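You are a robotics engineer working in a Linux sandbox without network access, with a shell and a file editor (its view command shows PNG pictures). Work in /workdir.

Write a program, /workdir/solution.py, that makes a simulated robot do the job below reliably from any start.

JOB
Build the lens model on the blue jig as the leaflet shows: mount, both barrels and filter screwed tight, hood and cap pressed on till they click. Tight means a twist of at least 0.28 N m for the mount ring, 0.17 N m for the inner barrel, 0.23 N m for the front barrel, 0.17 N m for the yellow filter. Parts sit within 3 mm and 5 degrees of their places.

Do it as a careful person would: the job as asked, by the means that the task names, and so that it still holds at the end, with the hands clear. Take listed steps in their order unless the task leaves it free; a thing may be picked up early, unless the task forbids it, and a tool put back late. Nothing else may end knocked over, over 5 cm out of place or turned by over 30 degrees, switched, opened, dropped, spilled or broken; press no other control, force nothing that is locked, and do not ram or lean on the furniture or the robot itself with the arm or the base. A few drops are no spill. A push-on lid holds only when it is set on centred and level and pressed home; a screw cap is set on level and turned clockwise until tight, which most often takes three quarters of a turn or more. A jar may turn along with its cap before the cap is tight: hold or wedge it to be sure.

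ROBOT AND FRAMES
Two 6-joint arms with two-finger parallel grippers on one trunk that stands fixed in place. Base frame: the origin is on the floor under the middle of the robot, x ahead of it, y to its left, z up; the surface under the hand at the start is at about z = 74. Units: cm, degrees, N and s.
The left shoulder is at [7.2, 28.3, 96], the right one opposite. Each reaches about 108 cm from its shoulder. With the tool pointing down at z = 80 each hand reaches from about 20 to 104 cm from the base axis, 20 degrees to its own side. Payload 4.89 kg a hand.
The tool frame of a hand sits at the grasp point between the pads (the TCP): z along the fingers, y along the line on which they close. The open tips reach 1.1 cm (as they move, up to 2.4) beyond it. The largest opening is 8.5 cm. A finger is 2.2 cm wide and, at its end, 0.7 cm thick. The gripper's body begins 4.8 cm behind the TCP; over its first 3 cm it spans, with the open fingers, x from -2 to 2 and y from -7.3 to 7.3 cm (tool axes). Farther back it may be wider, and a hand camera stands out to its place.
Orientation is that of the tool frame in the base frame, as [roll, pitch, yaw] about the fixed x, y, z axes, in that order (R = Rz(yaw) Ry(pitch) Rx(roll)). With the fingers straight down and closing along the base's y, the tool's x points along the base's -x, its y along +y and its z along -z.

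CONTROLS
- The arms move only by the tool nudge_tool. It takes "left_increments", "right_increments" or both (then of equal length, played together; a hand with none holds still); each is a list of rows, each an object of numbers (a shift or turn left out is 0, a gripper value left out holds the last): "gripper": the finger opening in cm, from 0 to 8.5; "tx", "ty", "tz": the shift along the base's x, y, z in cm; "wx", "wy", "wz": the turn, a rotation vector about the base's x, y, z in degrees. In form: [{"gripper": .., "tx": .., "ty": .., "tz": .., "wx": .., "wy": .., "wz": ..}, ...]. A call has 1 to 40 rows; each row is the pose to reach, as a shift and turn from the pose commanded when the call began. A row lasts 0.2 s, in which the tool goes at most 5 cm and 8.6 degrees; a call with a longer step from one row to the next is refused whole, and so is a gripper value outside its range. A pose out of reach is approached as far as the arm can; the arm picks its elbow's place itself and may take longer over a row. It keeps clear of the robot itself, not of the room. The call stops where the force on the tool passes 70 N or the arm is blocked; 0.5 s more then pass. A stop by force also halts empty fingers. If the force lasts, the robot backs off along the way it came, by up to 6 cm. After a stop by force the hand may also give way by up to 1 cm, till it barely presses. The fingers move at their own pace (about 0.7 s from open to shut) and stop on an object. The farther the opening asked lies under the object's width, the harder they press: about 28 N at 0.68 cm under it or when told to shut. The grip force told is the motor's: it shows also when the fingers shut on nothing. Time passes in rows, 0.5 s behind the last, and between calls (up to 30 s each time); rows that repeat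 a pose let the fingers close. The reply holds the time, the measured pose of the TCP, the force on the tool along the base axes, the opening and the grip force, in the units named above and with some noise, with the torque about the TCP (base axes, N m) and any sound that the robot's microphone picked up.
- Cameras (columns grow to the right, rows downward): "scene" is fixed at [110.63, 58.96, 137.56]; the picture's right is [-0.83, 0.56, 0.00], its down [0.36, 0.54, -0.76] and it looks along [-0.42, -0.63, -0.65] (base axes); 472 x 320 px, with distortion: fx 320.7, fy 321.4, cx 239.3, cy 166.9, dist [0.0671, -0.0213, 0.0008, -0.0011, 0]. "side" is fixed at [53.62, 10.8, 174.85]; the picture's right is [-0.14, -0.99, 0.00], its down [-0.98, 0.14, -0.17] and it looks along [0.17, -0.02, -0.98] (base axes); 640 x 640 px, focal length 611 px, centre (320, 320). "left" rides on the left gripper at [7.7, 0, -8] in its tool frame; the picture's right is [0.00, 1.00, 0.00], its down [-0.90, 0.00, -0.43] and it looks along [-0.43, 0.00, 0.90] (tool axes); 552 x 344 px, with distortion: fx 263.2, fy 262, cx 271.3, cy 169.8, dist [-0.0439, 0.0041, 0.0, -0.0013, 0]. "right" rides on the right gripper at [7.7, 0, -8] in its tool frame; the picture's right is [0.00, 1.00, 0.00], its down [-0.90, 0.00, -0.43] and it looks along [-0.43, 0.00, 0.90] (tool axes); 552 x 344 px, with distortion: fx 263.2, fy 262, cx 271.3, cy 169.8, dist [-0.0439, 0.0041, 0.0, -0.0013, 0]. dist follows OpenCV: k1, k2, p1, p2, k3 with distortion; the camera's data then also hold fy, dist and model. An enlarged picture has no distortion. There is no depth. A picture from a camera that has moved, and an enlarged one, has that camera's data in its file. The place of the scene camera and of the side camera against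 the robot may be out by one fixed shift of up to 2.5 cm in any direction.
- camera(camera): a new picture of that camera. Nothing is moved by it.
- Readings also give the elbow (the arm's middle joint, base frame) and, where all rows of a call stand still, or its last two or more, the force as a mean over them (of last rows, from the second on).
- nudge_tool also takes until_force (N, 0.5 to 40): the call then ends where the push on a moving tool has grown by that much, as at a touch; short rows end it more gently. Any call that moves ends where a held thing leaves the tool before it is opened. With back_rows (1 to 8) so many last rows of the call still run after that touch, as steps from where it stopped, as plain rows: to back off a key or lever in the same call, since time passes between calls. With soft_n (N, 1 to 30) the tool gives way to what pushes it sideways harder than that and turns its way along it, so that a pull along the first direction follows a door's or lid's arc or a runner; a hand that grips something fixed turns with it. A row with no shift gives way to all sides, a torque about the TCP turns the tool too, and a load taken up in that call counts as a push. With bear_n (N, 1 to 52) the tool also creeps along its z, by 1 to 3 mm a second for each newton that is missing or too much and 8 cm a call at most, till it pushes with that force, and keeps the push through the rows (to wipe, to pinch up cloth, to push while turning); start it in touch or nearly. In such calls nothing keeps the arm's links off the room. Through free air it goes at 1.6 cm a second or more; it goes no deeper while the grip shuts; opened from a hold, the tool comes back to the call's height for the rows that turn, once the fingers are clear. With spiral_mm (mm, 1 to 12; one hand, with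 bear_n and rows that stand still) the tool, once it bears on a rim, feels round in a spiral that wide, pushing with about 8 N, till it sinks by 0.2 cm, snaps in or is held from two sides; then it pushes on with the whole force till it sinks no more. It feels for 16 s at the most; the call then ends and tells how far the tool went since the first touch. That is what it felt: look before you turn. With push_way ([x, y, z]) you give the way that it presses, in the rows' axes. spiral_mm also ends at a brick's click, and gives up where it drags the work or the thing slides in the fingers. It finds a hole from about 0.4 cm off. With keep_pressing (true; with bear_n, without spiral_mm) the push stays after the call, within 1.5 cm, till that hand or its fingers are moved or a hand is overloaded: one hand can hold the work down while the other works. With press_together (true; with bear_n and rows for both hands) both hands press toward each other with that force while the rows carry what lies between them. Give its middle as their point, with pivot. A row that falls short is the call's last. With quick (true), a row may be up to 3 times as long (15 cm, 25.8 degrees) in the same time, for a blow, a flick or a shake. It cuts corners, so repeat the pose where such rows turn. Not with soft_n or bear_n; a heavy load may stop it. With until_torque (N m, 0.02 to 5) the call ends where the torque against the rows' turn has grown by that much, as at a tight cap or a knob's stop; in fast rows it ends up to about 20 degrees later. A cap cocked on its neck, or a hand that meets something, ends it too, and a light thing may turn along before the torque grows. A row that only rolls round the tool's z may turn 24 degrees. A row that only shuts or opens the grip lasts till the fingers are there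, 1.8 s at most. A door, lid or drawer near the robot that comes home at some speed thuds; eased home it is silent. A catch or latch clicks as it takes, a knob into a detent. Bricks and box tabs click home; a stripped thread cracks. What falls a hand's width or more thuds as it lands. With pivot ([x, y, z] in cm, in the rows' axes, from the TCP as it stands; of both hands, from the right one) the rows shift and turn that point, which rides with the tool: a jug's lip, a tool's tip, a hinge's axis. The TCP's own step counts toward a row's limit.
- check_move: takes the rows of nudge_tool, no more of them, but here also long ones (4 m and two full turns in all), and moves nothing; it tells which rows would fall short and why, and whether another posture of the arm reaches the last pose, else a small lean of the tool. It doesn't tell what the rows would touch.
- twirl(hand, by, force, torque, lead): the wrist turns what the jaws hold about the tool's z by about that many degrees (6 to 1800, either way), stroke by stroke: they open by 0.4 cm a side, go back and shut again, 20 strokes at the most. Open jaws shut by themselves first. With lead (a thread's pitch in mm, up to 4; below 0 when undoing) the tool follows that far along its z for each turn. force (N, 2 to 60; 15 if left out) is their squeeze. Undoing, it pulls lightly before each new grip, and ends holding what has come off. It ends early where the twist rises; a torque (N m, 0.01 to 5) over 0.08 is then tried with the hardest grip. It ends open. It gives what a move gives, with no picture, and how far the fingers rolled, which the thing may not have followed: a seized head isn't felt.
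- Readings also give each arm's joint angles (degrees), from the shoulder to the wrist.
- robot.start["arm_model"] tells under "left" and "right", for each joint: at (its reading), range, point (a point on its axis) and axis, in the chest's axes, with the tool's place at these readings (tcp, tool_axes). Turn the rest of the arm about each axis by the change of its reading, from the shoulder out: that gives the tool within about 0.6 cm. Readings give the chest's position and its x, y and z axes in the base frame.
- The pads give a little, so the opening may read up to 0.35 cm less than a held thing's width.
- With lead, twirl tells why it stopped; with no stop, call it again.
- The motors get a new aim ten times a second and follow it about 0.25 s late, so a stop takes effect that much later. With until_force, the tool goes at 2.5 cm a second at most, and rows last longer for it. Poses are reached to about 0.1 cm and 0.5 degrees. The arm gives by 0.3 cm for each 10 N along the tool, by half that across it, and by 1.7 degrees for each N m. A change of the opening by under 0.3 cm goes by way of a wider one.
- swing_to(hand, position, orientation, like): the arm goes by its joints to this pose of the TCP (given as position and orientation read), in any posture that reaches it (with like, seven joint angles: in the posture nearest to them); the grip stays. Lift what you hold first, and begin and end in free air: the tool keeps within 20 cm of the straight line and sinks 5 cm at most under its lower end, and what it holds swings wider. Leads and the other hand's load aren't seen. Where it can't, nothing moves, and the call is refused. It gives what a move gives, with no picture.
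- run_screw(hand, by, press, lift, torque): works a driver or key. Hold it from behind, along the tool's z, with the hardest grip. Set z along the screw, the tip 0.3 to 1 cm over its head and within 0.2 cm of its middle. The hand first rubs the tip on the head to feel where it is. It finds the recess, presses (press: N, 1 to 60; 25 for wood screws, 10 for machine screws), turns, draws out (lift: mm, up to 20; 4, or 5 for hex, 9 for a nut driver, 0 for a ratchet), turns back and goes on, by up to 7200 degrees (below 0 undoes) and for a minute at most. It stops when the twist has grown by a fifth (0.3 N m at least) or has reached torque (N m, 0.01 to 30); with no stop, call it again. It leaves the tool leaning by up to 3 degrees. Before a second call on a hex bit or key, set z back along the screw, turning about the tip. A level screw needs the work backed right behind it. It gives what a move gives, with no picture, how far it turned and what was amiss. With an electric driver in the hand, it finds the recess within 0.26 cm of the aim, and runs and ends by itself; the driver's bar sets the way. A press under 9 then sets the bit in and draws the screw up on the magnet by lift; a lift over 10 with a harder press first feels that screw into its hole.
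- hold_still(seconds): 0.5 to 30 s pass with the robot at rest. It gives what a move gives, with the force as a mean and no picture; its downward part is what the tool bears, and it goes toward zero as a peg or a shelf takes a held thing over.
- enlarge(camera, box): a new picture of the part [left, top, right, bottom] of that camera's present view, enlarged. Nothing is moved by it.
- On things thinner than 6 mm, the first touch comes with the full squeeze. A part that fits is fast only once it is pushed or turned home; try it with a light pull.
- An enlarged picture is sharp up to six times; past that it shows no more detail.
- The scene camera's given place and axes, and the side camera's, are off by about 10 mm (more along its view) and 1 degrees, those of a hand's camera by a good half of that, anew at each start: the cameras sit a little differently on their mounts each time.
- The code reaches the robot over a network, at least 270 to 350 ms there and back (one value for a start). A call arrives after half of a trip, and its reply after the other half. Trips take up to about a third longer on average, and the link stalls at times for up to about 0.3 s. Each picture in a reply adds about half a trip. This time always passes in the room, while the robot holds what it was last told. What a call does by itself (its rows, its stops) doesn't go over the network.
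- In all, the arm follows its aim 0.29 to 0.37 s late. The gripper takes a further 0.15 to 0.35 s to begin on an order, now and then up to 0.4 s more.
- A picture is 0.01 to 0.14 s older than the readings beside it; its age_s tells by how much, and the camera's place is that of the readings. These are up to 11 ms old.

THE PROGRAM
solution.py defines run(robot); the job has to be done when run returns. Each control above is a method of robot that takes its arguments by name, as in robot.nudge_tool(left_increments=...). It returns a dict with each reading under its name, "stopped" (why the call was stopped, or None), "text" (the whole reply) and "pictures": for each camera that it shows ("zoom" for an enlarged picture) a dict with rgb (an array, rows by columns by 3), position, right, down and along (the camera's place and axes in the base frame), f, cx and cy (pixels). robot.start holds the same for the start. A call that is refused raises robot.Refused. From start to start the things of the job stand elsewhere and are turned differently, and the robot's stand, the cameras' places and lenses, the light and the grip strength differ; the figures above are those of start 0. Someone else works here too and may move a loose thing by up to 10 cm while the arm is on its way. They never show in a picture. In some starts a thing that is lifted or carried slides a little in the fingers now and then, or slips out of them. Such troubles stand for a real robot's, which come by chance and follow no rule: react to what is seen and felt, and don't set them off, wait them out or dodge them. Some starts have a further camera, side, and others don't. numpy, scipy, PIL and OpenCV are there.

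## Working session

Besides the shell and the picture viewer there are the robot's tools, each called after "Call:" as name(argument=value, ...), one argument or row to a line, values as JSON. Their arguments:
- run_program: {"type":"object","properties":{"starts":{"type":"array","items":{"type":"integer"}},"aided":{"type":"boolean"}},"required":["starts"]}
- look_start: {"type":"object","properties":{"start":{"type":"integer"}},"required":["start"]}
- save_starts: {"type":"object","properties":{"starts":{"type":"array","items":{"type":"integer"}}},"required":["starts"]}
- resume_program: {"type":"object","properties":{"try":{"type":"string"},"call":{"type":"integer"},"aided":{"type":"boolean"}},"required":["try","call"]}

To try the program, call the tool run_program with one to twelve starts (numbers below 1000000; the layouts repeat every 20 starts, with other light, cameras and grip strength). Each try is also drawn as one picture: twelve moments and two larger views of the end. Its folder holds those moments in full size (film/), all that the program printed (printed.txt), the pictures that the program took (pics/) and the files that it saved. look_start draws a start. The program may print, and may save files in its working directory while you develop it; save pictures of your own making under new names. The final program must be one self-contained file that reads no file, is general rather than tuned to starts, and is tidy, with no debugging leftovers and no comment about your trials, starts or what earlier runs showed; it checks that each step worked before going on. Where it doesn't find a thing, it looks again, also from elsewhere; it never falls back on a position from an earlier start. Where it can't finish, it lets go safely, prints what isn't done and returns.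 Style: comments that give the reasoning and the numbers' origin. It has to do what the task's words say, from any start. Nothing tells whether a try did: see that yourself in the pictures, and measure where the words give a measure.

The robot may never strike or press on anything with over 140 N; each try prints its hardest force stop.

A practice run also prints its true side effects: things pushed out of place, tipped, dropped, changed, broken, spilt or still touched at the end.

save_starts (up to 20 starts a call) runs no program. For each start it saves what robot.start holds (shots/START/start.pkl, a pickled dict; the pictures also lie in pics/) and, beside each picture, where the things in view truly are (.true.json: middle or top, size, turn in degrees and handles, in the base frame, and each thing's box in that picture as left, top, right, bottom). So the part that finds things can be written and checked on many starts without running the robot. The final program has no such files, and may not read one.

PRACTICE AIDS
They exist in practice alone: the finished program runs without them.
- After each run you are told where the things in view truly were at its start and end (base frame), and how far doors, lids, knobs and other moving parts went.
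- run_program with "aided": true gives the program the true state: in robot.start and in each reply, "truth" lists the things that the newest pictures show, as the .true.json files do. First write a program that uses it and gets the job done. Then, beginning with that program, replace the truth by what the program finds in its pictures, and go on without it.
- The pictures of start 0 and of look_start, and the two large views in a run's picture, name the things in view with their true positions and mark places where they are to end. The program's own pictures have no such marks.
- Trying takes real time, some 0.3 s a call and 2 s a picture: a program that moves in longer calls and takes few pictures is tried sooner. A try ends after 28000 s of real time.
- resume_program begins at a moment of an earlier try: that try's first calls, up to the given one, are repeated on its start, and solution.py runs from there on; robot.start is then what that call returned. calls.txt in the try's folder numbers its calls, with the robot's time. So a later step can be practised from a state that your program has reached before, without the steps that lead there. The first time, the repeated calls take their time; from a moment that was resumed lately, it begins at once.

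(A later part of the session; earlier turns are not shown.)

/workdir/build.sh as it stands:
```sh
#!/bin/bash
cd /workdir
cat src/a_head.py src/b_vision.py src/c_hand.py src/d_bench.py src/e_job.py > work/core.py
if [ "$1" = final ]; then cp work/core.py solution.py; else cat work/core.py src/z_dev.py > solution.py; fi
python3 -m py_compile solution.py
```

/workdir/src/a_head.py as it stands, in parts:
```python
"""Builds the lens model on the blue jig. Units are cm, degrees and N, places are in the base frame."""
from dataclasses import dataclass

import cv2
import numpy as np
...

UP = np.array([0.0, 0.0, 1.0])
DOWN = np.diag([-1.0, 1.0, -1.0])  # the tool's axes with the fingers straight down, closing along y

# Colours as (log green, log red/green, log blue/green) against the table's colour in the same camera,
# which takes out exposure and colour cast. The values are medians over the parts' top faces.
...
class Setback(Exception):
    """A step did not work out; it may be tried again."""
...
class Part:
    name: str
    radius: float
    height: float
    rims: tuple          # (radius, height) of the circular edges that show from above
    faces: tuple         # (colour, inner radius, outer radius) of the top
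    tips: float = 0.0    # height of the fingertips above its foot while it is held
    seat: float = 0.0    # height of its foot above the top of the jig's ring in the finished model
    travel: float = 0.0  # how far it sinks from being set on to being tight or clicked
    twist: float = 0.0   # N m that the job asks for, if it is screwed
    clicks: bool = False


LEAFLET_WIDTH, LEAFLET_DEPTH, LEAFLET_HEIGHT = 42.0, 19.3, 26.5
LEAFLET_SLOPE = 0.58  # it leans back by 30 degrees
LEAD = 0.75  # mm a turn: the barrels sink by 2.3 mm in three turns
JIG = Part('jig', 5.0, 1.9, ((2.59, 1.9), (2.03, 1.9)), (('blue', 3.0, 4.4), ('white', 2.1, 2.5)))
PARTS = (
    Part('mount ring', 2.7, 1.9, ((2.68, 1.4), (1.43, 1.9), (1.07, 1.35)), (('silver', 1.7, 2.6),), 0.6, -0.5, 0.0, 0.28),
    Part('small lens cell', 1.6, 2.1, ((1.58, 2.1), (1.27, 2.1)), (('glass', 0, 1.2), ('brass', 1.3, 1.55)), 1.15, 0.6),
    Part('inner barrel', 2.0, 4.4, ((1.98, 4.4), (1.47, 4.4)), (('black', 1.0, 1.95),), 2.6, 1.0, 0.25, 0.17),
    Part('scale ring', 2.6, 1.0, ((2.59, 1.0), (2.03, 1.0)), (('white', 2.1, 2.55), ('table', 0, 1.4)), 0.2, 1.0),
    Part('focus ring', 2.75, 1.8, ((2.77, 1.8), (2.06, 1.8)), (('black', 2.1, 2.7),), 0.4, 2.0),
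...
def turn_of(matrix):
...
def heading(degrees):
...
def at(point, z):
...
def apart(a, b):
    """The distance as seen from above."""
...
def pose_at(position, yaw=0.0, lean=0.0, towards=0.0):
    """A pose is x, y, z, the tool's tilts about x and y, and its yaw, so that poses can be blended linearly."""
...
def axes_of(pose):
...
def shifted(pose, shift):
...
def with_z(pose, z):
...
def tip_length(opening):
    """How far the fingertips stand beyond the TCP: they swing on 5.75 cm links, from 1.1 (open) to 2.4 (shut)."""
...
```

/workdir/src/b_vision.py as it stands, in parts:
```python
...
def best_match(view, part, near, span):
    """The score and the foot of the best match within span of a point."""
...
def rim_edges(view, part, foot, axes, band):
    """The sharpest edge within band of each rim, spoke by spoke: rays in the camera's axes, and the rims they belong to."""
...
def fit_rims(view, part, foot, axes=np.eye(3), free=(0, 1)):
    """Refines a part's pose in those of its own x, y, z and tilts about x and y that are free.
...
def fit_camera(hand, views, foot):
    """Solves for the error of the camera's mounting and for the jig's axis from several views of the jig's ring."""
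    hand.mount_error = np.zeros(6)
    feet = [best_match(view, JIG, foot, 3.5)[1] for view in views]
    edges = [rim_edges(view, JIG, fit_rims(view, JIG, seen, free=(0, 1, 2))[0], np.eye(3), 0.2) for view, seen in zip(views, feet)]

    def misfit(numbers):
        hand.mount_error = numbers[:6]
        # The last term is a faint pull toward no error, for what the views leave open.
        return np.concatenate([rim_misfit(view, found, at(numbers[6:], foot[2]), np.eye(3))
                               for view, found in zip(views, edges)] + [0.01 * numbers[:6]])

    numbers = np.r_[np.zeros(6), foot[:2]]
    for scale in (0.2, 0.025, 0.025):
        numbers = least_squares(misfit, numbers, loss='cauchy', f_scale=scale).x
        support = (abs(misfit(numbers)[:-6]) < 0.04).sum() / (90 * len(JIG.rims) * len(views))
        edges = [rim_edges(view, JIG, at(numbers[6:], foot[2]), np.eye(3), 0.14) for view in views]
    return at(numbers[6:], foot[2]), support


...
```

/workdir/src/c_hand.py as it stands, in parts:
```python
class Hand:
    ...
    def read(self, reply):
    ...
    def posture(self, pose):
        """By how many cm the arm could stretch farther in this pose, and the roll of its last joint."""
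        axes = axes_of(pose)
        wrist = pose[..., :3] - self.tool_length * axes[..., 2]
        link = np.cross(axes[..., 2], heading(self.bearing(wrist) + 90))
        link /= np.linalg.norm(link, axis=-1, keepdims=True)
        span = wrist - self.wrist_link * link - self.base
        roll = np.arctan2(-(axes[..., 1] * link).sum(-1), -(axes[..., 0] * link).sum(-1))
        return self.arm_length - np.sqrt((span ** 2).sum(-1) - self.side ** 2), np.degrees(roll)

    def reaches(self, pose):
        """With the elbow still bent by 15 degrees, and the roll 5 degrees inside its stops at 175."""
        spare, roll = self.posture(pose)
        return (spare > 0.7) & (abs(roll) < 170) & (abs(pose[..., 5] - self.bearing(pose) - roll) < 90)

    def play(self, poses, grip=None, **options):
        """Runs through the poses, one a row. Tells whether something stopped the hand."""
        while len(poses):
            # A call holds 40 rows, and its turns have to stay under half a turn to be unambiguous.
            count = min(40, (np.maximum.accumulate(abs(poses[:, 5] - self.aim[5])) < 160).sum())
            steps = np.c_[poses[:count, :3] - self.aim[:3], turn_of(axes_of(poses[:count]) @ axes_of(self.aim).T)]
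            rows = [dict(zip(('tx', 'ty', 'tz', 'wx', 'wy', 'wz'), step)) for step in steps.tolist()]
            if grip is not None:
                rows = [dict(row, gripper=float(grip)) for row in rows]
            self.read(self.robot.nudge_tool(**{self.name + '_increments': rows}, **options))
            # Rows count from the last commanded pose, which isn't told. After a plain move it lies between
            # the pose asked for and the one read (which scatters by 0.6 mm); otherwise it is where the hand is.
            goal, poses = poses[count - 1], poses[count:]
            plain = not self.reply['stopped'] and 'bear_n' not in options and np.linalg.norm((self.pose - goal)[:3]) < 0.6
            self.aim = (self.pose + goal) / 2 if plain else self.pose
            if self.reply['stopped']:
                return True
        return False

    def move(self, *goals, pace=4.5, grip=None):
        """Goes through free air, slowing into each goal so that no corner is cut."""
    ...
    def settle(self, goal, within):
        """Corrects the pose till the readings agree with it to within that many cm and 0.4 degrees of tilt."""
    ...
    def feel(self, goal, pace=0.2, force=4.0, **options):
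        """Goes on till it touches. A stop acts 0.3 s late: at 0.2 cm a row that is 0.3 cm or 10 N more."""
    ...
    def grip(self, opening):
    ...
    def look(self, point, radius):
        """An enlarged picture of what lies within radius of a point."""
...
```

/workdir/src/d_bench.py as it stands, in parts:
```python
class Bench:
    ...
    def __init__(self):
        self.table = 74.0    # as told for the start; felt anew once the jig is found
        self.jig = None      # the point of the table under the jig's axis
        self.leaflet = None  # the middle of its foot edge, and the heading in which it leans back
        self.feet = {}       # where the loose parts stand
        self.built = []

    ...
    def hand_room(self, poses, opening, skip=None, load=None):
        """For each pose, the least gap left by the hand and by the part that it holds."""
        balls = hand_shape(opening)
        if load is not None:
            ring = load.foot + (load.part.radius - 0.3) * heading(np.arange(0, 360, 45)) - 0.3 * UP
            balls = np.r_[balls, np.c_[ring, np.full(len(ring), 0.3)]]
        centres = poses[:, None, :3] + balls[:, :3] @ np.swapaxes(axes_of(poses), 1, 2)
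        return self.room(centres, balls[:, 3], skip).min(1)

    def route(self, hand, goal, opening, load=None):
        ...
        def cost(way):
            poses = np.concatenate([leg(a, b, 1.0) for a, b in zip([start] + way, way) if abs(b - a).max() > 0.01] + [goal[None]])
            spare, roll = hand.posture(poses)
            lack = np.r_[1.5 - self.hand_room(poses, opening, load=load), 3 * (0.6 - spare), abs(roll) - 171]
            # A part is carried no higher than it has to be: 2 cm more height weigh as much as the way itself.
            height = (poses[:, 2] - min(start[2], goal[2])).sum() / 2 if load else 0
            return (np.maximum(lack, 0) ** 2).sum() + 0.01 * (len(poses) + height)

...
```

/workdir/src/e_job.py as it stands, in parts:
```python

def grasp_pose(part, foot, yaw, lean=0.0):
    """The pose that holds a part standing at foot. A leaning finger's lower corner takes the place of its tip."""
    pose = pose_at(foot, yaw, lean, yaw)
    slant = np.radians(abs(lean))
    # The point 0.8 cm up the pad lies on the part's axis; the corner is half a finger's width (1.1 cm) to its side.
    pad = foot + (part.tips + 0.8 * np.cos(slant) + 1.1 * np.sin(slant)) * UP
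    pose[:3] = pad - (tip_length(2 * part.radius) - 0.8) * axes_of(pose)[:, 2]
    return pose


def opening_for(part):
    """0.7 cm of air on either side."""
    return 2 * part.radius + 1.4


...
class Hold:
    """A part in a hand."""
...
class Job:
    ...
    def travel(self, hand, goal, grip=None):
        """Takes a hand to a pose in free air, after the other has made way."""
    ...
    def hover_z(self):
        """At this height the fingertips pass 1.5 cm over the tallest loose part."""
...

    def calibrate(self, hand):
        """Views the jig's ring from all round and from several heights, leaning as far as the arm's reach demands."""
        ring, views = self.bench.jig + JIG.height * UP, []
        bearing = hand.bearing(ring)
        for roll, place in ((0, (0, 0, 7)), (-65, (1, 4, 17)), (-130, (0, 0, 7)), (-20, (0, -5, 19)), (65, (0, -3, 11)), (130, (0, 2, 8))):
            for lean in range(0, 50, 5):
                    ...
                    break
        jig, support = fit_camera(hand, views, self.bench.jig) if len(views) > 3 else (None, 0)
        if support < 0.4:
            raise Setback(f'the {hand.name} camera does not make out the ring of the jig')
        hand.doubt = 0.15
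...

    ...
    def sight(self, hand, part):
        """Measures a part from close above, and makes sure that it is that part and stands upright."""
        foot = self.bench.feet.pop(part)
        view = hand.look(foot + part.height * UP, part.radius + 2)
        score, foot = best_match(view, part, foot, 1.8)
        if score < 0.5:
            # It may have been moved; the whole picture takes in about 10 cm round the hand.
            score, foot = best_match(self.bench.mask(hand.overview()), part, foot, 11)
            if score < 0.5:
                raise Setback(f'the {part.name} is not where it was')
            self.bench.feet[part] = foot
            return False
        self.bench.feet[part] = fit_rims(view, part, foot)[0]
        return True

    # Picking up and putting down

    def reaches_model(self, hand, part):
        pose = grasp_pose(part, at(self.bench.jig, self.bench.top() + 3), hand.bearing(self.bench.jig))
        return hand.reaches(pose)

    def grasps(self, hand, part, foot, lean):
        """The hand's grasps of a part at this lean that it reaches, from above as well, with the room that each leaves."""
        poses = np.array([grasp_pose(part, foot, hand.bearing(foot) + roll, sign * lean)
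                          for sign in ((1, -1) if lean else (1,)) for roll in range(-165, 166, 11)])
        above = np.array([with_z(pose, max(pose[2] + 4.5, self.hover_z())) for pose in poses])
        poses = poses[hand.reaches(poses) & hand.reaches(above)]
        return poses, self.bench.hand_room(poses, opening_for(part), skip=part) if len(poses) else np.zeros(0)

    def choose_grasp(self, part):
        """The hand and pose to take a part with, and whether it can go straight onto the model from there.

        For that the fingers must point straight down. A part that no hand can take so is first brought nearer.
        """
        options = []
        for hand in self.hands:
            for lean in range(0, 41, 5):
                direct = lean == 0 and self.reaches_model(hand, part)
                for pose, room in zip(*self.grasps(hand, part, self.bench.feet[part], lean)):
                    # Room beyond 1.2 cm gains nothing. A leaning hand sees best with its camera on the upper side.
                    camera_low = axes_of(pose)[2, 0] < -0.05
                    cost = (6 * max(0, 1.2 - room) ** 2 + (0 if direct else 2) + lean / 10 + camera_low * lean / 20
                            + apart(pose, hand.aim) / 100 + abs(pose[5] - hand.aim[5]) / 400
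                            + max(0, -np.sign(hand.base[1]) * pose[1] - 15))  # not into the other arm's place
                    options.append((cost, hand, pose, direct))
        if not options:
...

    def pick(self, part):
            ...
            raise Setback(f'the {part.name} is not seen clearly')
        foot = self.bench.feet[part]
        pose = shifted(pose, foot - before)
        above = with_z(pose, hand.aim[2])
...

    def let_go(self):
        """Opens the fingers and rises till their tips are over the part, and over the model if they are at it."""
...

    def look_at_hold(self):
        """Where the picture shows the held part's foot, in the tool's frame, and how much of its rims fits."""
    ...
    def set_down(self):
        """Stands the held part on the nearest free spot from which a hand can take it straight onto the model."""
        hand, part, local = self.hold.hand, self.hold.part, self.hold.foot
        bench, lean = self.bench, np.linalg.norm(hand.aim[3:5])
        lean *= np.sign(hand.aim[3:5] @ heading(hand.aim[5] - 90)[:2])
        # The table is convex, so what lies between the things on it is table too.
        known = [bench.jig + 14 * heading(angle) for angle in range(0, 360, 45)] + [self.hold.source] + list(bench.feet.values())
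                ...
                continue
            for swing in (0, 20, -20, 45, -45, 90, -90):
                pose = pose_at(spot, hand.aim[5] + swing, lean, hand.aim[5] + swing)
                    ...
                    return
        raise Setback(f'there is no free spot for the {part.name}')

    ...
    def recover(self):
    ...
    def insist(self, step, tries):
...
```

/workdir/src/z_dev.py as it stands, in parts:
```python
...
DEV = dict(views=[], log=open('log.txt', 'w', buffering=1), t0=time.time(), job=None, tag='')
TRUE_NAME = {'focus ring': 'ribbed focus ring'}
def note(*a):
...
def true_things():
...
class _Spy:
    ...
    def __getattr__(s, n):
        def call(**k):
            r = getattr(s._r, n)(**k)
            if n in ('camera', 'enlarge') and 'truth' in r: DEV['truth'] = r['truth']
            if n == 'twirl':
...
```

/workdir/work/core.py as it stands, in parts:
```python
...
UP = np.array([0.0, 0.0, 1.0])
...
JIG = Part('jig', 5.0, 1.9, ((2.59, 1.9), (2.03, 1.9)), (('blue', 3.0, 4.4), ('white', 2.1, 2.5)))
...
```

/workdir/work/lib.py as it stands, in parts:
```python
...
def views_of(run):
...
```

View /workdir/work/m.png

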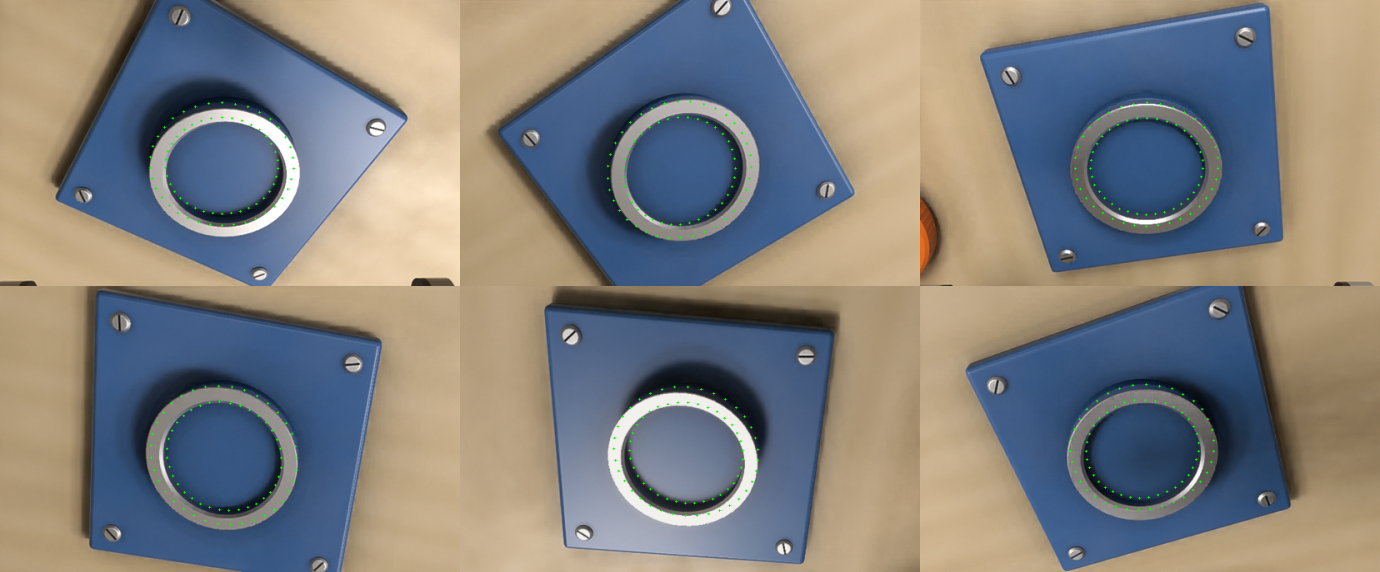

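```bash
cd /workdir; cat > work/t1.py <<'E'
exec(open('/workdir/work/lib.py').read())
V=views_of('014_start10')
for i in (0,3,6,12,13,14): print(V[i].d['hand'],{k:v for k,v in V[i].picture.items() if k not in('rgb','right','down','along')},V[i].picture['rgb'].shape, (V[i].picture['position']-V[i].d['position'])@V[i].d['axes'], V[i].told_axes[:,2]@V[i].d['axes'])
E
python3 work/t1.py; grep -h "camera " runs/014*/log.txt | cut -c15-140 | uniq -w 25
```

```text
left {'position': array([ 38.31,  23.99, 111.99]), 'f': 263.2, 'cx': 271.3, 'cy': 169.8, 'fy': 262.0, 'dist': array([-0.04,  0.  ,  0.  , -0.  ,  0.  ]), 'model': 'radial', 'age_s': 0.038} (344, 552, 3) [ 7.75 -0.03 -7.99] [-0.43 -0.    0.9 ]
right {'position': array([ 38.21, -12.07, 111.97]), 'f': 263.2, 'cx': 271.3, 'cy': 169.8, 'fy': 262.0, 'dist': array([-0.04,  0.  ,  0.  , -0.  ,  0.  ]), 'model': 'radial', 'age_s': 0.046} (344, 552, 3) [ 7.75 -0.   -7.97] [-0.43 -0.    0.9 ]
left {'position': array([60.26, 11.9 , 90.78]), 'f': 570.4, 'cx': 272.6, 'cy': 152.7, 'age_s': 0.025} (347, 552, 3) [ 7.77 -0.07 -8.  ] [-0.43 -0.    0.9 ]
right {'position': array([61.29,  6.12, 90.77]), 'f': 568.2, 'cx': 276.0, 'cy': 156.1, 'age_s': 0.041} (347, 552, 3) [ 7.74  0.07 -7.96] [-0.43 -0.    0.9 ]
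right {'position': array([ 60.11,  10.52, 100.84]), 'f': 858.6, 'cx': 143.1, 'cy': 332.6, 'age_s': 0.025} (347, 552, 3) [ 7.74 -0.   -7.96] [-0.43  0.    0.9 ]
right {'position': array([69.14, 17.48, 90.9 ]), 'f': 572.9, 'cx': 276.0, 'cy': 159.3, 'age_s': 0.023} (347, 552, 3) [ 7.72 -0.05 -7.95] [-0.43 -0.    0.9 ]
 camera left [ 0.07  0.3  -0.83 -0.05  0.4  -0.38] (array([67.95,  9.94, 74.  ]), np.float64(0.799074074074074))
 camera right [ 0.14 -0.94 -0.4  -0.08  0.21  0.2 ] (array([67.97,  9.9 , 74.  ]), np.float64(0.3416666666666667))
   !! prepare the right camera does not make out the ring of the jig
 camera left [ 0.07  0.26 -0.87 -0.12  0.39 -0.25] (array([67.96,  9.94, 74.  ]), np.float64(0.7953703703703704))
 camera right [ 0.14 -0.97 -0.33 -0.14  0.2   0.04] (array([67.98,  9.9 , 73.99]), np.float64(0.33611111111111114))
   !! prepare the right camera does not make out the ring of the jig
 camera left [ 0.03  0.3  -0.84 -0.    0.49 -0.56] (array([67.95,  9.96, 73.99]), np.float64(0.8101851851851852))
 camera left [ 0.03  0.31 -0.87 -0.    0.49 -0.55] (array([67.95,  9.96, 74.02]), np.float64(0.8231481481481482))
 camera right [ 0.12 -1.06 -0.47 -0.41  0.28  0.44] (array([67.97,  9.88, 74.02]), np.float64(0.3490740740740741))
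   !! prepare the right camera does not make out the ring of the jig
 camera left [ 0.29 -0.44  0.11 -0.62 -0.3   0.09] (array([82.97,  4.96, 74.  ]), np.float64(0.8138888888888889))
 camera right [ 0.05  0.05  0.31 -0.22  0.29 -0.43] (array([82.95,  5.01, 73.99]), np.float64(0.7435185185185185))
 camera right [-0.03  0.03  0.71 -0.8  -0.36 -0.38] (array([82.99,  0.03, 74.  ]), np.float64(0.8740740740740741))
 camera left [ 0.53 -0.15  0.26  0.3  -0.03 -0.56] (array([82.94,  0.02, 73.99]), np.float64(0.8416666666666667))
 camera right [-0.1   0.03 -0.52 -0.47  0.12  0.  ] (array([83.04,  0.04, 74.  ]), np.float64(0.725925925925926))
 camera left [-0.41  0.12  0.11  0.63  0.12 -0.08] (array([83.01,  0.06, 74.  ]), np.float64(0.7638888888888888))
 camera right [-0.94  0.12  0.15 -0.44 -0.32 -0.66] (array([72.98, -0.1 , 74.  ]), np.float64(0.8296296296296296))
 camera left [ 0.72 -0.02  0.94  0.06  0.12 -0.04] (array([73.04, -0.12, 73.99]), np.float64(0.7981481481481482))
 camera right [ 0.12  0.35 -0.52  0.19 -0.08  0.34] (array([68.02,  0.03, 74.  ]), np.float64(0.8101851851851852))
 camera left [ 0.39  0.43 -0.01 -0.61  0.52 -0.04] (array([67.98,  0.02, 74.02]), np.float64(0.8018518518518518))
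 camera left [-0.58 -0.49 -0.5   0.67 -0.75  0.43] (array([77.93,  4.96, 74.  ]), np.float64(0.8046296296296296))
 camera right [-0.28  0.02  0.15  0.67 -0.16  0.25] (array([77.95,  5.  , 73.99]), np.float64(0.7703703703703704))
 camera right [ 0.1  -0.13  0.07  0.91  0.97  0.06] (array([82.98,  0.05, 74.  ]), np.float64(0.7796296296296297))
 camera left [-0.71  0.6   0.03  0.44  0.24  0.03] (array([82.94, -0.02, 74.  ]), np.float64(0.7824074074074074))
 camera left [-0.49 -0.25  0.1  -0.13  0.06  0.15] (array([78.08,  5.  , 74.  ]), np.float64(0.8305555555555556))
 camera right [ 0.22  0.43 -0.28  0.14  0.02  0.36] (array([78.05,  4.96, 74.01]), np.float64(0.850925925925926))
 camera left [-0.08  0.3   0.32 -0.39  0.67 -0.06] (array([78.06, 10.  , 74.  ]), np.float64(0.8092592592592592))
 camera right [ 0.06  0.07 -0.31  0.26  0.77 -0.31] (array([78.06,  9.94, 73.99]), np.float64(0.7518518518518519))
 camera left [-0.52  0.67  0.5  -0.05  0.19  0.35] (array([82.97, 10.07, 74.  ]), np.float64(0.8648148148148148))
 camera left [-0.52  0.66  0.51 -0.05  0.19  0.35] (array([82.97, 10.07, 73.99]), np.float64(0.8564814814814815))
 camera right [ 0.44  0.64  0.59  0.07 -0.28 -0.16] (array([83.  , 10.04, 73.99]), np.float64(0.7935185185185185))
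 camera left [-0.36 -0.35  0.25  0.51  0.49  0.1 ] (array([88.03, 14.91, 74.  ]), np.float64(0.7324074074074074))
 camera right [ 0.31  0.04 -1.33  0.04  0.47  0.14] (array([87.94, 14.95, 74.  ]), np.float64(0.6092592592592593))
```

```bash
cd /workdir; python3 - <<'E'
def sub(path, old, new, count=1):
    s=open(path).read(); assert s.count(old)>=1, (path, old); open(path,'w').write(s.replace(old,new,count))
sub('src/b_vision.py','''    feet = [best_match(view, JIG, foot, 3.5)[1] for view in views]
    edges = [rim_edges(view, JIG, fit_rims(view, JIG, seen, free=(0, 1, 2))[0], np.eye(3), 0.2) for view, seen in zip(views, feet)]
''','''    edges = []
    for view in views:
        # The camera may be out by 2 cm along its view, which changes the ring's size by more than its width.
        seen = best_match(view, JIG, foot, 3.5)[1]
        ray = (view.origin - seen - JIG.height * UP) / (view.origin - seen - JIG.height * UP)[2]
        guesses = [best_match(view, JIG, seen + rise * ray, 0.7) for rise in np.arange(-2.0, 2.1, 0.4)]
        seen = max(guesses, key=lambda guess: guess[0])[1]
        edges.append(rim_edges(view, JIG, fit_rims(view, JIG, seen, free=(0, 1, 2))[0], np.eye(3), 0.14))
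''')
E
./build.sh; cat > work/t1.py <<'E'
exec(open('/workdir/work/lib.py').read())
for run in sorted(glob.glob('runs/01[34]_start*')):
    V=views_of(run[5:]); C=[v for v in V if v.kind=='calibrate']
    row=run[5:]
    for name in ('left','right'):
        W=[v for v in C if v.d['hand']==name][:6]
        h=W[0].hand
        for v in W: v.hand=h
        old=[v for v in V if v.d['hand']==name][-1].d['mount_error']
        t=time.time(); j,sup=fit_camera(h,W,W[0].d['jig'])
        row+=f' | {j[:2]} {sup:.2f} {h.mount_error[:3]} d {abs(h.mount_error-old)[:3].max():.2f}'
    print(row,round(time.time()-t,1))
E
python3 work/t1.py
```

```text
013_start1 | [73.05 15.06] 0.76 [0.33 0.52 0.34] d 0.02 | [73.08 15.  ] 0.76 [-0.23 -0.43 -1.42] d 0.01 2.4
013_start2 | [72.98  9.91] 0.80 [-0.08 -0.02 -1.36] d 0.00 | [72.95  9.95] 0.86 [-0.47  0.17  0.76] d 0.00 2.3
013_start4 | [83.08 10.02] 0.78 [-0.16  0.7  -0.65] d 0.01 | [83.03  9.95] 0.78 [ 0.2  -0.1  -0.47] d 0.00 2.8
013_start5 | [88.04 15.  ] 0.80 [0.01 0.06 0.89] d 0.01 | [88.   14.95] 0.64 [-0.44  0.08  0.03] d 0.00 3.4
013_start6 | [82.88 15.04] 0.83 [-0.28  0.39 -0.83] d 0.01 | [82.9  15.05] 0.73 [-0.1   0.05 -0.82] d 0.00 2.0
013_start7 | [82.93 10.01] 0.80 [ 0.56 -0.19  0.58] d 0.00 | [82.97 10.02] 0.80 [0.35 0.34 0.6 ] d 0.00 2.2
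013_start8 | [68.08  4.99] 0.83 [0.56 0.21 0.42] d 0.01 | [68.03  4.96] 0.75 [ 0.16 -0.09 -0.17] d 0.00 2.2
013_start9 | [73.07 10.03] 0.82 [0.27 0.4  0.32] d 0.00 | [73.03  9.97] 0.74 [-0.51 -0.21  0.14] d 0.00 2.9
014_start10 | [67.95  9.94] 0.80 [ 0.07  0.3  -0.83] d 0.04 | [67.96 10.01] 0.79 [ 0.07 -1.06  0.44] d 0.77 2.5
014_start11 | [82.97  4.96] 0.80 [ 0.29 -0.44  0.11] d 0.01 | [82.95  5.01] 0.75 [0.06 0.05 0.31] d 0.00 2.5
014_start12 | [82.94  0.02] 0.85 [ 0.53 -0.15  0.26] d 0.00 | [82.99  0.03] 0.86 [-0.03  0.03  0.71] d 0.01 2.7
014_start13 | [83.01  0.06] 0.77 [-0.41  0.12  0.11] d 0.00 | [83.04  0.04] 0.73 [-0.1   0.03 -0.52] d 0.00 2.7
014_start15 | [73.04 -0.11] 0.83 [ 0.72 -0.03  0.95] d 0.01 | [72.98 -0.1 ] 0.84 [-0.94  0.12  0.15] d 0.00 2.1
014_start16 | [67.98  0.02] 0.81 [ 0.39  0.43 -0.02] d 0.00 | [68.02  0.03] 0.82 [ 0.12  0.35 -0.53] d 0.02 2.1
014_start17 | [77.93  4.96] 0.80 [-0.58 -0.49 -0.5 ] d 0.01 | [77.95  4.99] 0.79 [-0.28  0.02  0.15] d 0.00 2.1
014_start18 | [82.94 -0.02] 0.80 [-0.71  0.6   0.03] d 0.00 | [82.98  0.05] 0.80 [ 0.1  -0.13  0.07] d 0.00 2.0
014_start19 | [78.08  5.  ] 0.84 [-0.49 -0.25  0.1 ] d 0.01 | [78.04  4.96] 0.85 [ 0.22  0.43 -0.28] d 0.00 3.1
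014_start23 | [78.06 10.  ] 0.82 [-0.08  0.31  0.32] d 0.01 | [78.06  9.94] 0.76 [ 0.06  0.07 -0.31] d 0.00 3.2
014_start24 | [82.97 10.07] 0.87 [-0.52  0.67  0.49] d 0.01 | [83.   10.04] 0.77 [0.44 0.64 0.59] d 0.00 3.1
014_start25 | [88.03 14.91] 0.75 [-0.36 -0.36  0.25] d 0.00 | [87.96 14.95] 0.62 [ 0.28 -0.03 -1.34] d 0.07 2.8
```

```bash
cd /workdir; cp -r src work/src_v14; python3 - <<'E'
def sub(path, old, new, count=1):
    s=open(path).read(); assert s.count(old)>=1, (path, old); open(path,'w').write(s.replace(old,new,count))
sub('src/a_head.py','''    clicks: bool = False

''','''    clicks: bool = False

    def rest_height(self, axis):
        """How high its middle lies over what it rests on, when its axis points thus."""
        return self.height / 2 * abs(axis[..., 2]) + self.radius * np.hypot(axis[..., 0], axis[..., 1])

''')
sub('src/a_head.py','''DOWN = np.diag([-1.0, 1.0, -1.0])  # the tool's axes with the fingers straight down, closing along y
''','''DOWN = np.diag([-1.0, 1.0, -1.0])  # the tool's axes with the fingers straight down, closing along y
LEANS = (-60, 40)  # with the fingers at the table, the gripper's back and the camera clear it by 1 cm up to these leans
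''')
sub('src/c_hand.py','''        """By how many cm the arm could stretch farther in this pose, and the roll of its last joint."""''',
'''        """By how many cm the arm could stretch farther in this pose, the roll of its last joint, and the forearm's end."""''')
sub('src/c_hand.py','''- self.side ** 2), np.degrees(roll)
''','''- self.side ** 2), np.degrees(roll), span + self.base
''')
sub('src/c_hand.py','''        """With the elbow still bent by 15 degrees, and the roll 5 degrees inside its stops at 175."""
        spare, roll = self.posture(pose)
        return (spare > 0.7) & (abs(roll) < 170) & (abs(pose[..., 5] - self.bearing(pose) - roll) < 90)
''','''        """With the elbow still bent by 15 degrees, the roll 5 degrees inside its stops at 175, and the forearm over the parts."""
        spare, roll, forearm = self.posture(pose)
        return ((spare > 0.7) & (abs(roll) < 170) & (abs(pose[..., 5] - self.bearing(pose) - roll) < 90)
                & (forearm[..., 2] > TABLE + 12))
''')
sub('src/a_head.py','''UP = np.array([0.0, 0.0, 1.0])
''','''TABLE = 74.0  # as told; it is felt anew once the jig is found
UP = np.array([0.0, 0.0, 1.0])
''')
sub('src/d_bench.py','''        self.table = 74.0    # as told for the start; felt anew once the jig is found
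''','''        self.table = TABLE
''')
sub('src/d_bench.py','spare, roll = hand.posture(poses)','spare, roll, _ = hand.posture(poses)')
sub('src/c_hand.py','''            count = min(40, (np.maximum.accumulate(abs(poses[:, 5] - self.aim[5])) < 160).sum())
            steps = np.c_[poses[:count, :3] - self.aim[:3], turn_of(axes_of(poses[:count]) @ axes_of(self.aim).T)]
            rows = [dict(zip(('tx', 'ty', 'tz', 'wx', 'wy', 'wz'), step)) for step in steps.tolist()]
''','''            steps = np.c_[poses[:, :3] - self.aim[:3], turn_of(axes_of(poses) @ axes_of(self.aim).T)]
            count = min(40, (np.maximum.accumulate(np.linalg.norm(steps[:, 3:], axis=1)) < 160).sum())
            rows = [dict(zip(('tx', 'ty', 'tz', 'wx', 'wy', 'wz'), step)) for step in steps[:count].tolist()]
''')
sub('src/d_bench.py','''            ring = load.foot + (load.part.radius - 0.3) * heading(np.arange(0, 360, 45)) - 0.3 * UP
            balls = np.r_[balls, np.c_[ring, np.full(len(ring), 0.3)]]
''','''            ring = (load.part.radius - 0.3) * heading(np.arange(0, 360, 45))
            rings = load.foot + np.r_[ring + 0.3 * UP, ring + (load.part.height - 0.3) * UP] @ load.axes.T
            balls = np.r_[balls, np.c_[rings, np.full(len(rings), 0.3)]]
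''')
s=open('src/e_job.py').read()
# shared viewing routine
a=s.index('    def calibrate(self, hand):'); b=s.index('        jig, support = fit_camera')
s=s[:a]+'''    def look_round(self, hand, point, radius, stations):
        """Enlarged pictures of a point. A station is the wrist's roll and the point's place in the tool's frame.

        The hand leans as far as the arm's reach or the leaflet demands.
        """
        bearing, views = hand.bearing(point), []
        for roll, place in stations:
            for lean in range(0, 50, 5):
                pose = pose_at(point, bearing + roll, lean, bearing)
                pose[:3] -= axes_of(pose) @ place
                if hand.reaches(pose) and self.bench.hand_room(pose[None], 8.5)[0] > 1.5:
                    self.travel(hand, pose, 8.5)
                    views.append(hand.look(point, radius))
                    break
        return views

    def calibrate(self, hand):
        """Views the jig's ring from all round and from several heights."""
        stations = ((0, (0, 0, 7)), (-65, (1, 4, 17)), (-130, (0, 0, 7)), (-20, (0, -5, 19)), (65, (0, -3, 11)), (130, (0, 2, 8)))
        views = self.look_round(hand, self.bench.jig + JIG.height * UP, 5.0, stations)
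'''+s[b:]
s=s.replace("if support < 0.4:\n            raise Setback(f'the {hand.name} camera","if support < 0.5:\n            raise Setback(f'the {hand.name} camera")
# shared grasping routine
a=s.index('        foot = self.bench.feet[part]\n        pose = shifted(pose, foot - before)'); b=s.index('    def let_go(self):')
s=s[:a]+'''        foot = self.bench.feet.pop(part)
        self.take(hand, shifted(pose, foot - before), part, foot, np.eye(3))
        # The pads give unevenly, which leaves the part up to 1 mm off their middle.
        self.hold.first_seen, self.hold.first_support = self.look_at_hold()
        self.hold.foot[1] = np.clip(self.hold.first_seen[1], -0.12, 0.12)
        hand.move(with_z(hand.aim, max(hand.aim[2] + 5.5, self.hover_z())), pace=1.5)
        return direct

    def take(self, hand, pose, part, foot, axes):
        """From above the pose, feels down round the part and shuts the fingers on it."""
        above = with_z(pose, hand.aim[2])
        hand.move(with_z(pose, min(above[2], pose[2] + part.height + 1.0)), pace=1.5)
        if hand.feel(pose, 0.4, 6.0) and hand.position[2] > pose[2] + 0.3:
            hand.move(above)
            raise Setback(f'something is under the fingers beside the {part.name}')
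        hand.settle(pose, 0.13)
        hand.grip(0)
        # The fingers centre the part between them; along x it stays where it was.
        middle = (foot + part.height / 2 * axes[:, 2] - hand.position) @ hand.axes * [1, 0, 1]
        axes = hand.axes.T @ axes
        self.hold = Hold(hand, part, middle - part.height / 2 * axes[:, 2], axes, foot)
        if abs(hand.opening - 2 * part.radius) > 0.3:
            self.let_go()
            raise Setback(f'the fingers missed the {part.name}')

    def turn_up(self, part, middle, axis):
        """Takes a fallen part across its width with the hand leaning toward its top, and sets it down leaning the other way.

        That turns it by up to 100 degrees, so a part that is upside down takes two goes.
        """
        tilt, options = np.degrees(np.arccos(axis[2])), []
        ways = [np.degrees(np.arctan2(axis[1], axis[0]))] if 8 < tilt < 172 else range(0, 360, 15)
        for hand, way, lean, winding in product(self.hands, ways, range(LEANS[0], LEANS[1] + 1, 10), (-360, 0, 360)):
            for yaw in [way] * (lean <= 0) + [way - 180] * (lean >= 0):
                pose = pad_pose(part, middle, yaw + winding, lean, self.bench.table + 0.25)
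                if abs(lean) > tilt + 5 or not (hand.reaches(pose) and hand.reaches(shifted(pose, 7 * UP))):
                    continue
                left = max(0, tilt - abs(lean) - (LEANS[1] if yaw == way else -LEANS[0]))
                room = self.bench.hand_room(pose[None], opening_for(part))[0]
                options.append((6 * max(0, 1.2 - room) ** 2 + left / 10 + abs(lean) / 50 + self.detour(hand, pose), hand, pose))
        if not options:
            raise Setback(f'the {part.name} has fallen out of reach')
        _, hand, pose = min(options, key=lambda option: option[0])
        self.travel(hand, shifted(pose, 7 * UP), opening_for(part))
        self.take(hand, pose, part, middle - part.height / 2 * axis, Rotation.align_vectors([axis], [UP])[0].as_matrix())
        hand.move(shifted(pose, 7 * UP), pace=1.5)
        self.set_down()

'''+s[b:]
s=s.replace('''                            + apart(pose, hand.aim) / 100 + abs(pose[5] - hand.aim[5]) / 400
                            + max(0, -np.sign(hand.base[1]) * pose[1] - 15))  # not into the other arm's place
''','''                            + self.detour(hand, pose))
''')
s=s.replace('''    def choose_grasp(self, part):''','''    def detour(self, hand, pose):
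        """A small cost for way and turn, and a large one for reaching over 15 cm into the other arm's half."""
        return apart(pose, hand.aim) / 100 + abs(pose[5] - hand.aim[5]) / 400 + max(0, -np.sign(hand.base[1]) * pose[1] - 15)

    def choose_grasp(self, part):''')
a=s.index('def grasp_pose('); b=s.index('def opening_for(')
s=s[:a]+'''def pad_pose(part, point, yaw, lean, floor):
    """The pose that has the pads on the part at a point, or as much higher as keeps the fingers over the level floor."""
    pose = pose_at(point, yaw, lean, yaw)
    slant = np.radians(abs(lean))
    # That point lies 0.8 cm up the pad; a leaning finger's lowest corner is half its width (1.1 cm) to the side.
    pose[2] = max(point[2], floor + 0.8 * np.cos(slant) + 1.1 * np.sin(slant))
    return shifted(pose, (0.8 - tip_length(2 * part.radius)) * axes_of(pose)[:, 2])


def grasp_pose(part, foot, yaw, lean=0.0):
    """The pose that holds a part standing at foot."""
    return pad_pose(part, foot, yaw, lean, foot[2] + part.tips)


'''+s[b:]
a=s.index('        hand, part, local = self.hold.hand, self.hold.part, self.hold.foot\n        bench, lean'); b=s.index('        # The table is convex')
s=s[:a]+'''        hand, part, axis, bench = self.hold.hand, self.hold.part, self.hold.axes[:, 2], self.bench
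        middle = self.hold.foot + part.height / 2 * axis
        lean = np.clip(np.degrees(np.arctan2(-axis[0], -axis[2])), *LEANS)
'''+s[b:]
a=s.index('            for swing in (0, 20'); b=s.index("        raise Setback(f'there is no free spot")
s=s[:a]+'''            for swing in (0, 20, -20, 45, -45, 90, -90, 135, -135):
                pose = pose_at(spot, hand.aim[5] + swing, lean, hand.aim[5] + swing)
                pose[:3] += part.rest_height(axes_of(pose) @ axis) * UP - axes_of(pose) @ middle
                above = shifted(pose, 5.5 * UP)
                if hand.reaches(pose) and hand.reaches(above) and bench.hand_room(pose[None], opening_for(part))[0] > 1.2:
                    self.travel(hand, above)
                    hand.feel(shifted(pose, 1.5 * UP), 0.5)
                    hand.feel(shifted(pose, -0.8 * UP), 0.15, 3.0)
                    bench.feet[part] = at(hand.position + hand.axes @ middle, bench.table)
                    self.let_go()
                    return
'''+s[b:]
open('src/e_job.py','w').write(s)
sub('src/a_head.py','from dataclasses import dataclass\n','from dataclasses import dataclass\nfrom itertools import product\n')
E
cat > work/exp2.py <<'E'

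def _exp(robot):
    j = Job(robot); b = j.bench
    j.insist(j.prepare, 2)
    def pics(part, tag):
        DEV['tag'] = part.name
        spot = b.feet.pop(part)
        hand = min(j.hands, key=lambda h: apart(h.base, spot))
        V = j.look_round(hand, spot + 1.5 * UP, part.radius + 3, [(r, (-4, 0, 9)) for r in (-135, -45, 45, 135)])
        t = true_things().get(TRUE_NAME.get(part.name, part.name))
        print(part.name, tag, len(V), 'spot', spot[:2], t and (t['centre'], t['tilt']), 'call', DEV['calls'])
        b.feet[part] = spot
        return t
    for part in PARTS:
        note('=====', part.name)
        try:
            t = pics(part, 'upright')
            middle, axis = np.array(t['centre'], float), -UP
            for k in range(3):
                b.feet.pop(part, None)
                _lg = j.let_go
                def lg():
                    DEV['axis'] = j.hold.place()[1][:, 2]; _lg()
                j.let_go = lg
                j.turn_up(part, middle, axis)
                j.let_go = _lg
                t = pics(part, f'turn{k}')
                if t['tilt'] > 170: break
                a = DEV['axis']; s = np.radians(180 - t['tilt'])
                middle, axis = np.array(t['centre'], float), np.r_[a[:2] / np.linalg.norm(a[:2]) * np.sin(s), np.cos(s)]
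            b.feet[part] = at(t['centre'], b.table)
        except Exception as e:
            j.let_go = _lg
            print(part.name, 'failed', repr(e)[:150]); note(traceback.format_exc())
            j.recover()
_run = _exp
E
python3 - <<'E'
s=open('/workdir/src/z_dev.py').read()
s=s.replace("tag='')","tag='', calls=0)").replace("            r = getattr(s._r, n)(**k)\n","            DEV['calls'] += 1\n            r = getattr(s._r, n)(**k)\n")
open('/workdir/src/z_dev.py','w').write(s)
E
./build.sh; cat work/exp2.py >> solution.py; python3 -m py_compile solution.py
```

```text
(no output)
```

Call:
run_program(
  starts=[15,16],
  aided=true,
)

```text
start 15: the program ran to its end; ended at 479 s after 190 calls; force stops 0; side effects: none; picture: runs/015_start15/film.png
truly, at the start (base frame, cm): small lens cell middle [66.3, -17.0, 75.1], turned 4.0 degrees; scale ring middle [62.2, 20.4, 74.5], turned 113.0 degrees; ribbed focus ring middle [71.4, 12.5, 74.9], turned -176.0 degrees; aperture ring middle [79.0, -29.5, 74.5], turned -66.0 degrees; iris unit middle [71.0, 31.0, 74.8], turned -142.0 degrees; large lens cell middle [75.8, 22.9, 74.8], turned 151.0 degrees; mount ring middle [61.9, 5.6, 74.9], turned 58.0 degrees; inner barrel middle [85.7, 11.5, 76.2], turned 143.0 degrees; front barrel middle [88.5, -19.8, 75.7], turned 51.0 degrees; yellow filter middle [83.9, -1.3, 74.6], turned -61.0 degrees; lens hood middle [54.4, -11.0, 75.4], turned -85.0 degrees; hood cap middle [64.9, -9.6, 74.7], turned 159.0 degrees
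truly, at the end (base frame, cm): 
mount ring upright 4 spot [61.86  5.42] ([61.9, 5.6, 74.9], 0) call 52
mount ring turn0 4 spot [61.58  6.52] ([61.3, 6.1, 76.7], 90) call 72
mount ring turn1 4 spot [60.09  2.02] None call 91
mount ring failed TypeError("'NoneType' object is not subscriptable")
small lens cell upright 4 spot [ 66.18 -17.08] None call 100
small lens cell failed TypeError("'NoneType' object is not subscriptable")
inner barrel upright 4 spot [85.62 11.36] None call 109
inner barrel failed TypeError("'NoneType' object is not subscriptable")
scale ring upright 4 spot [62.04 20.18] None call 118
scale ring failed TypeError("'NoneType' object is not subscriptable")
focus ring upright 4 spot [71.22 12.26] None call 127
focus ring failed TypeError("'NoneType' object is not subscriptable")
aperture ring upright 4 spot [ 78.96 -29.68] None call 136
aperture ring failed TypeError("'NoneType' object is not subscriptable")
iris unit upright 4 spot [70.86 30.8 ] None call 145
iris unit failed TypeError("'NoneType' object is not subscriptable")
large lens cell upright 4 spot [75.54 22.7 ] None call 154
large lens cell failed TypeError("'NoneType' object is not subscriptable")
front barrel upright 4 spot [ 88.14 -19.96] None call 163
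front barrel failed TypeError("'NoneType' object is not subscriptable")
yellow filter upright 4 spot [83.82 -1.6 ] None call 172
yellow filter failed TypeError("'NoneType' object is not subscriptable")
lens hood upright 4 spot [ 54.3  -11.14] None call 181
lens hood failed TypeError("'NoneType' object is not subscriptable")
hood cap upright 4 spot [64.74 -9.7 ] None call 190
hood cap failed TypeError("'NoneType' object is not subscriptable")

start 16: the program ran to its end; ended at 1368 s after 553 calls; force stops 0; side effects: none; picture: runs/015_start16/film.png
truly, at the start (base frame, cm): small lens cell middle [66.4, -28.1, 75.1], turned 121.0 degrees; scale ring middle [58.4, 7.1, 74.5], turned -24.0 degrees; ribbed focus ring middle [44.6, 25.3, 74.9], turned -60.0 degrees; aperture ring middle [77.2, -27.3, 74.5], turned 59.0 degrees; iris unit middle [53.5, 20.4, 74.8], turned 168.0 degrees; large lens cell middle [70.1, 30.3, 74.8], turned 35.0 degrees; mount ring middle [64.8, 16.9, 74.9], turned 99.0 degrees; inner barrel middle [81.0, -6.6, 76.2], turned 19.0 degrees; front barrel middle [52.7, -8.0, 75.7], turned -128.0 degrees; yellow filter middle [69.2, -20.1, 74.6], turned -172.0 degrees; lens hood middle [84.4, 30.4, 75.4], turned -35.0 degrees; hood cap middle [77.4, 13.7, 74.7], turned -2.0 degrees
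truly, at the end (base frame, cm): 
 14.01] ([66.0, 14.0, 75.0], 180) call 109
small lens cell upright 4 spot [ 66.36 -28.06] ([66.4, -28.1, 75.1], 0) call 118
small lens cell turn0 4 spot [ 61.45 -20.47] ([61.2, -20.7, 75.6], 90) call 137
small lens cell turn1 4 spot [ 58.52 -14.47] ([58.5, -14.5, 75.0], 180) call 155
inner barrel upright 4 spot [80.94 -6.64] ([81.0, -6.6, 76.2], 0) call 164
inner barrel turn0 4 spot [79.56 -7.03] ([80.6, -7.4, 76.0], 90) call 183
inner barrel turn1 4 spot [79.48 -6.99] ([79.5, -7.0, 76.2], 180) call 202
scale ring upright 4 spot [58.44  7.22] ([58.4, 7.1, 74.5], 0) call 211
scale ring turn0 4 spot [57.02  6.53] ([57.7, 8.7, 74.5], 180) call 231
focus ring upright 4 spot [44.58 25.22] ([44.6, 25.3, 74.9], 0) call 240
solution.py:378: RuntimeWarning: invalid value encountered in arcsin
  return np.degrees(np.arctan2(offset[..., 1], offset[..., 0]) - np.arcsin(self.side / apart(point[..., :2], self.base[:2])))
focus ring turn0 4 spot [45.03 24.5 ] ([45.6, 24.2, 76.8], 90) call 259
focus ring turn1 4 spot [46.48 24.53] ([46.5, 24.5, 74.9], 180) call 278
aperture ring upright 4 spot [ 77.16 -27.16] ([77.2, -27.3, 74.5], 0) call 287
aperture ring turn0 4 spot [ 76.44 -26.49] ([75.7, -23.8, 74.5], 180) call 306
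iris unit upright 4 spot [53.4  20.36] ([53.5, 20.4, 74.8], 0) call 315
iris unit turn0 4 spot [54.02 20.02] ([53.0, 17.3, 74.8], 0) call 335
iris unit turn1 4 spot [53.97 17.04] ([51.7, 14.7, 74.8], 0) call 355
iris unit turn2 4 spot [52.51 14.  ] ([51.6, 11.0, 74.8], 0) call 374
large lens cell upright 4 spot [69.78 30.26] ([70.1, 30.3, 74.8], 0) call 383
large lens cell turn0 4 spot [70.49 28.99] ([70.6, 28.7, 75.9], 90) call 402
large lens cell turn1 4 spot [70.5  27.48] ([70.5, 27.4, 74.8], 180) call 421
front barrel upright 4 spot [52.68 -7.9 ] ([52.7, -8.0, 75.7], 0) call 430
front barrel turn0 4 spot [54.05 -8.54] ([54.5, -8.6, 76.5], 90) call 449
front barrel turn1 4 spot [54.01 -8.45] ([54.0, -8.4, 75.8], 180) call 468
yellow filter upright 4 spot [ 69.06 -19.96] ([69.2, -20.1, 74.6], 0) call 477
yellow filter turn0 4 spot [81.    0.51] ([78.2, 2.4, 74.6], 180) call 496
lens hood upright 4 spot [84.18 30.44] ([84.4, 30.4, 75.4], 0) call 505
lens hood turn0 4 spot [84.07 29.04] ([84.8, 28.6, 76.9], 90) call 524
lens hood turn1 4 spot [84.1  27.43] None call 544
lens hood failed TypeError("'NoneType' object is not subscriptable")
hood cap upright 4 spot [77.34 13.7 ] None call 553
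hood cap failed TypeError("'NoneType' object is not subscriptable")
```

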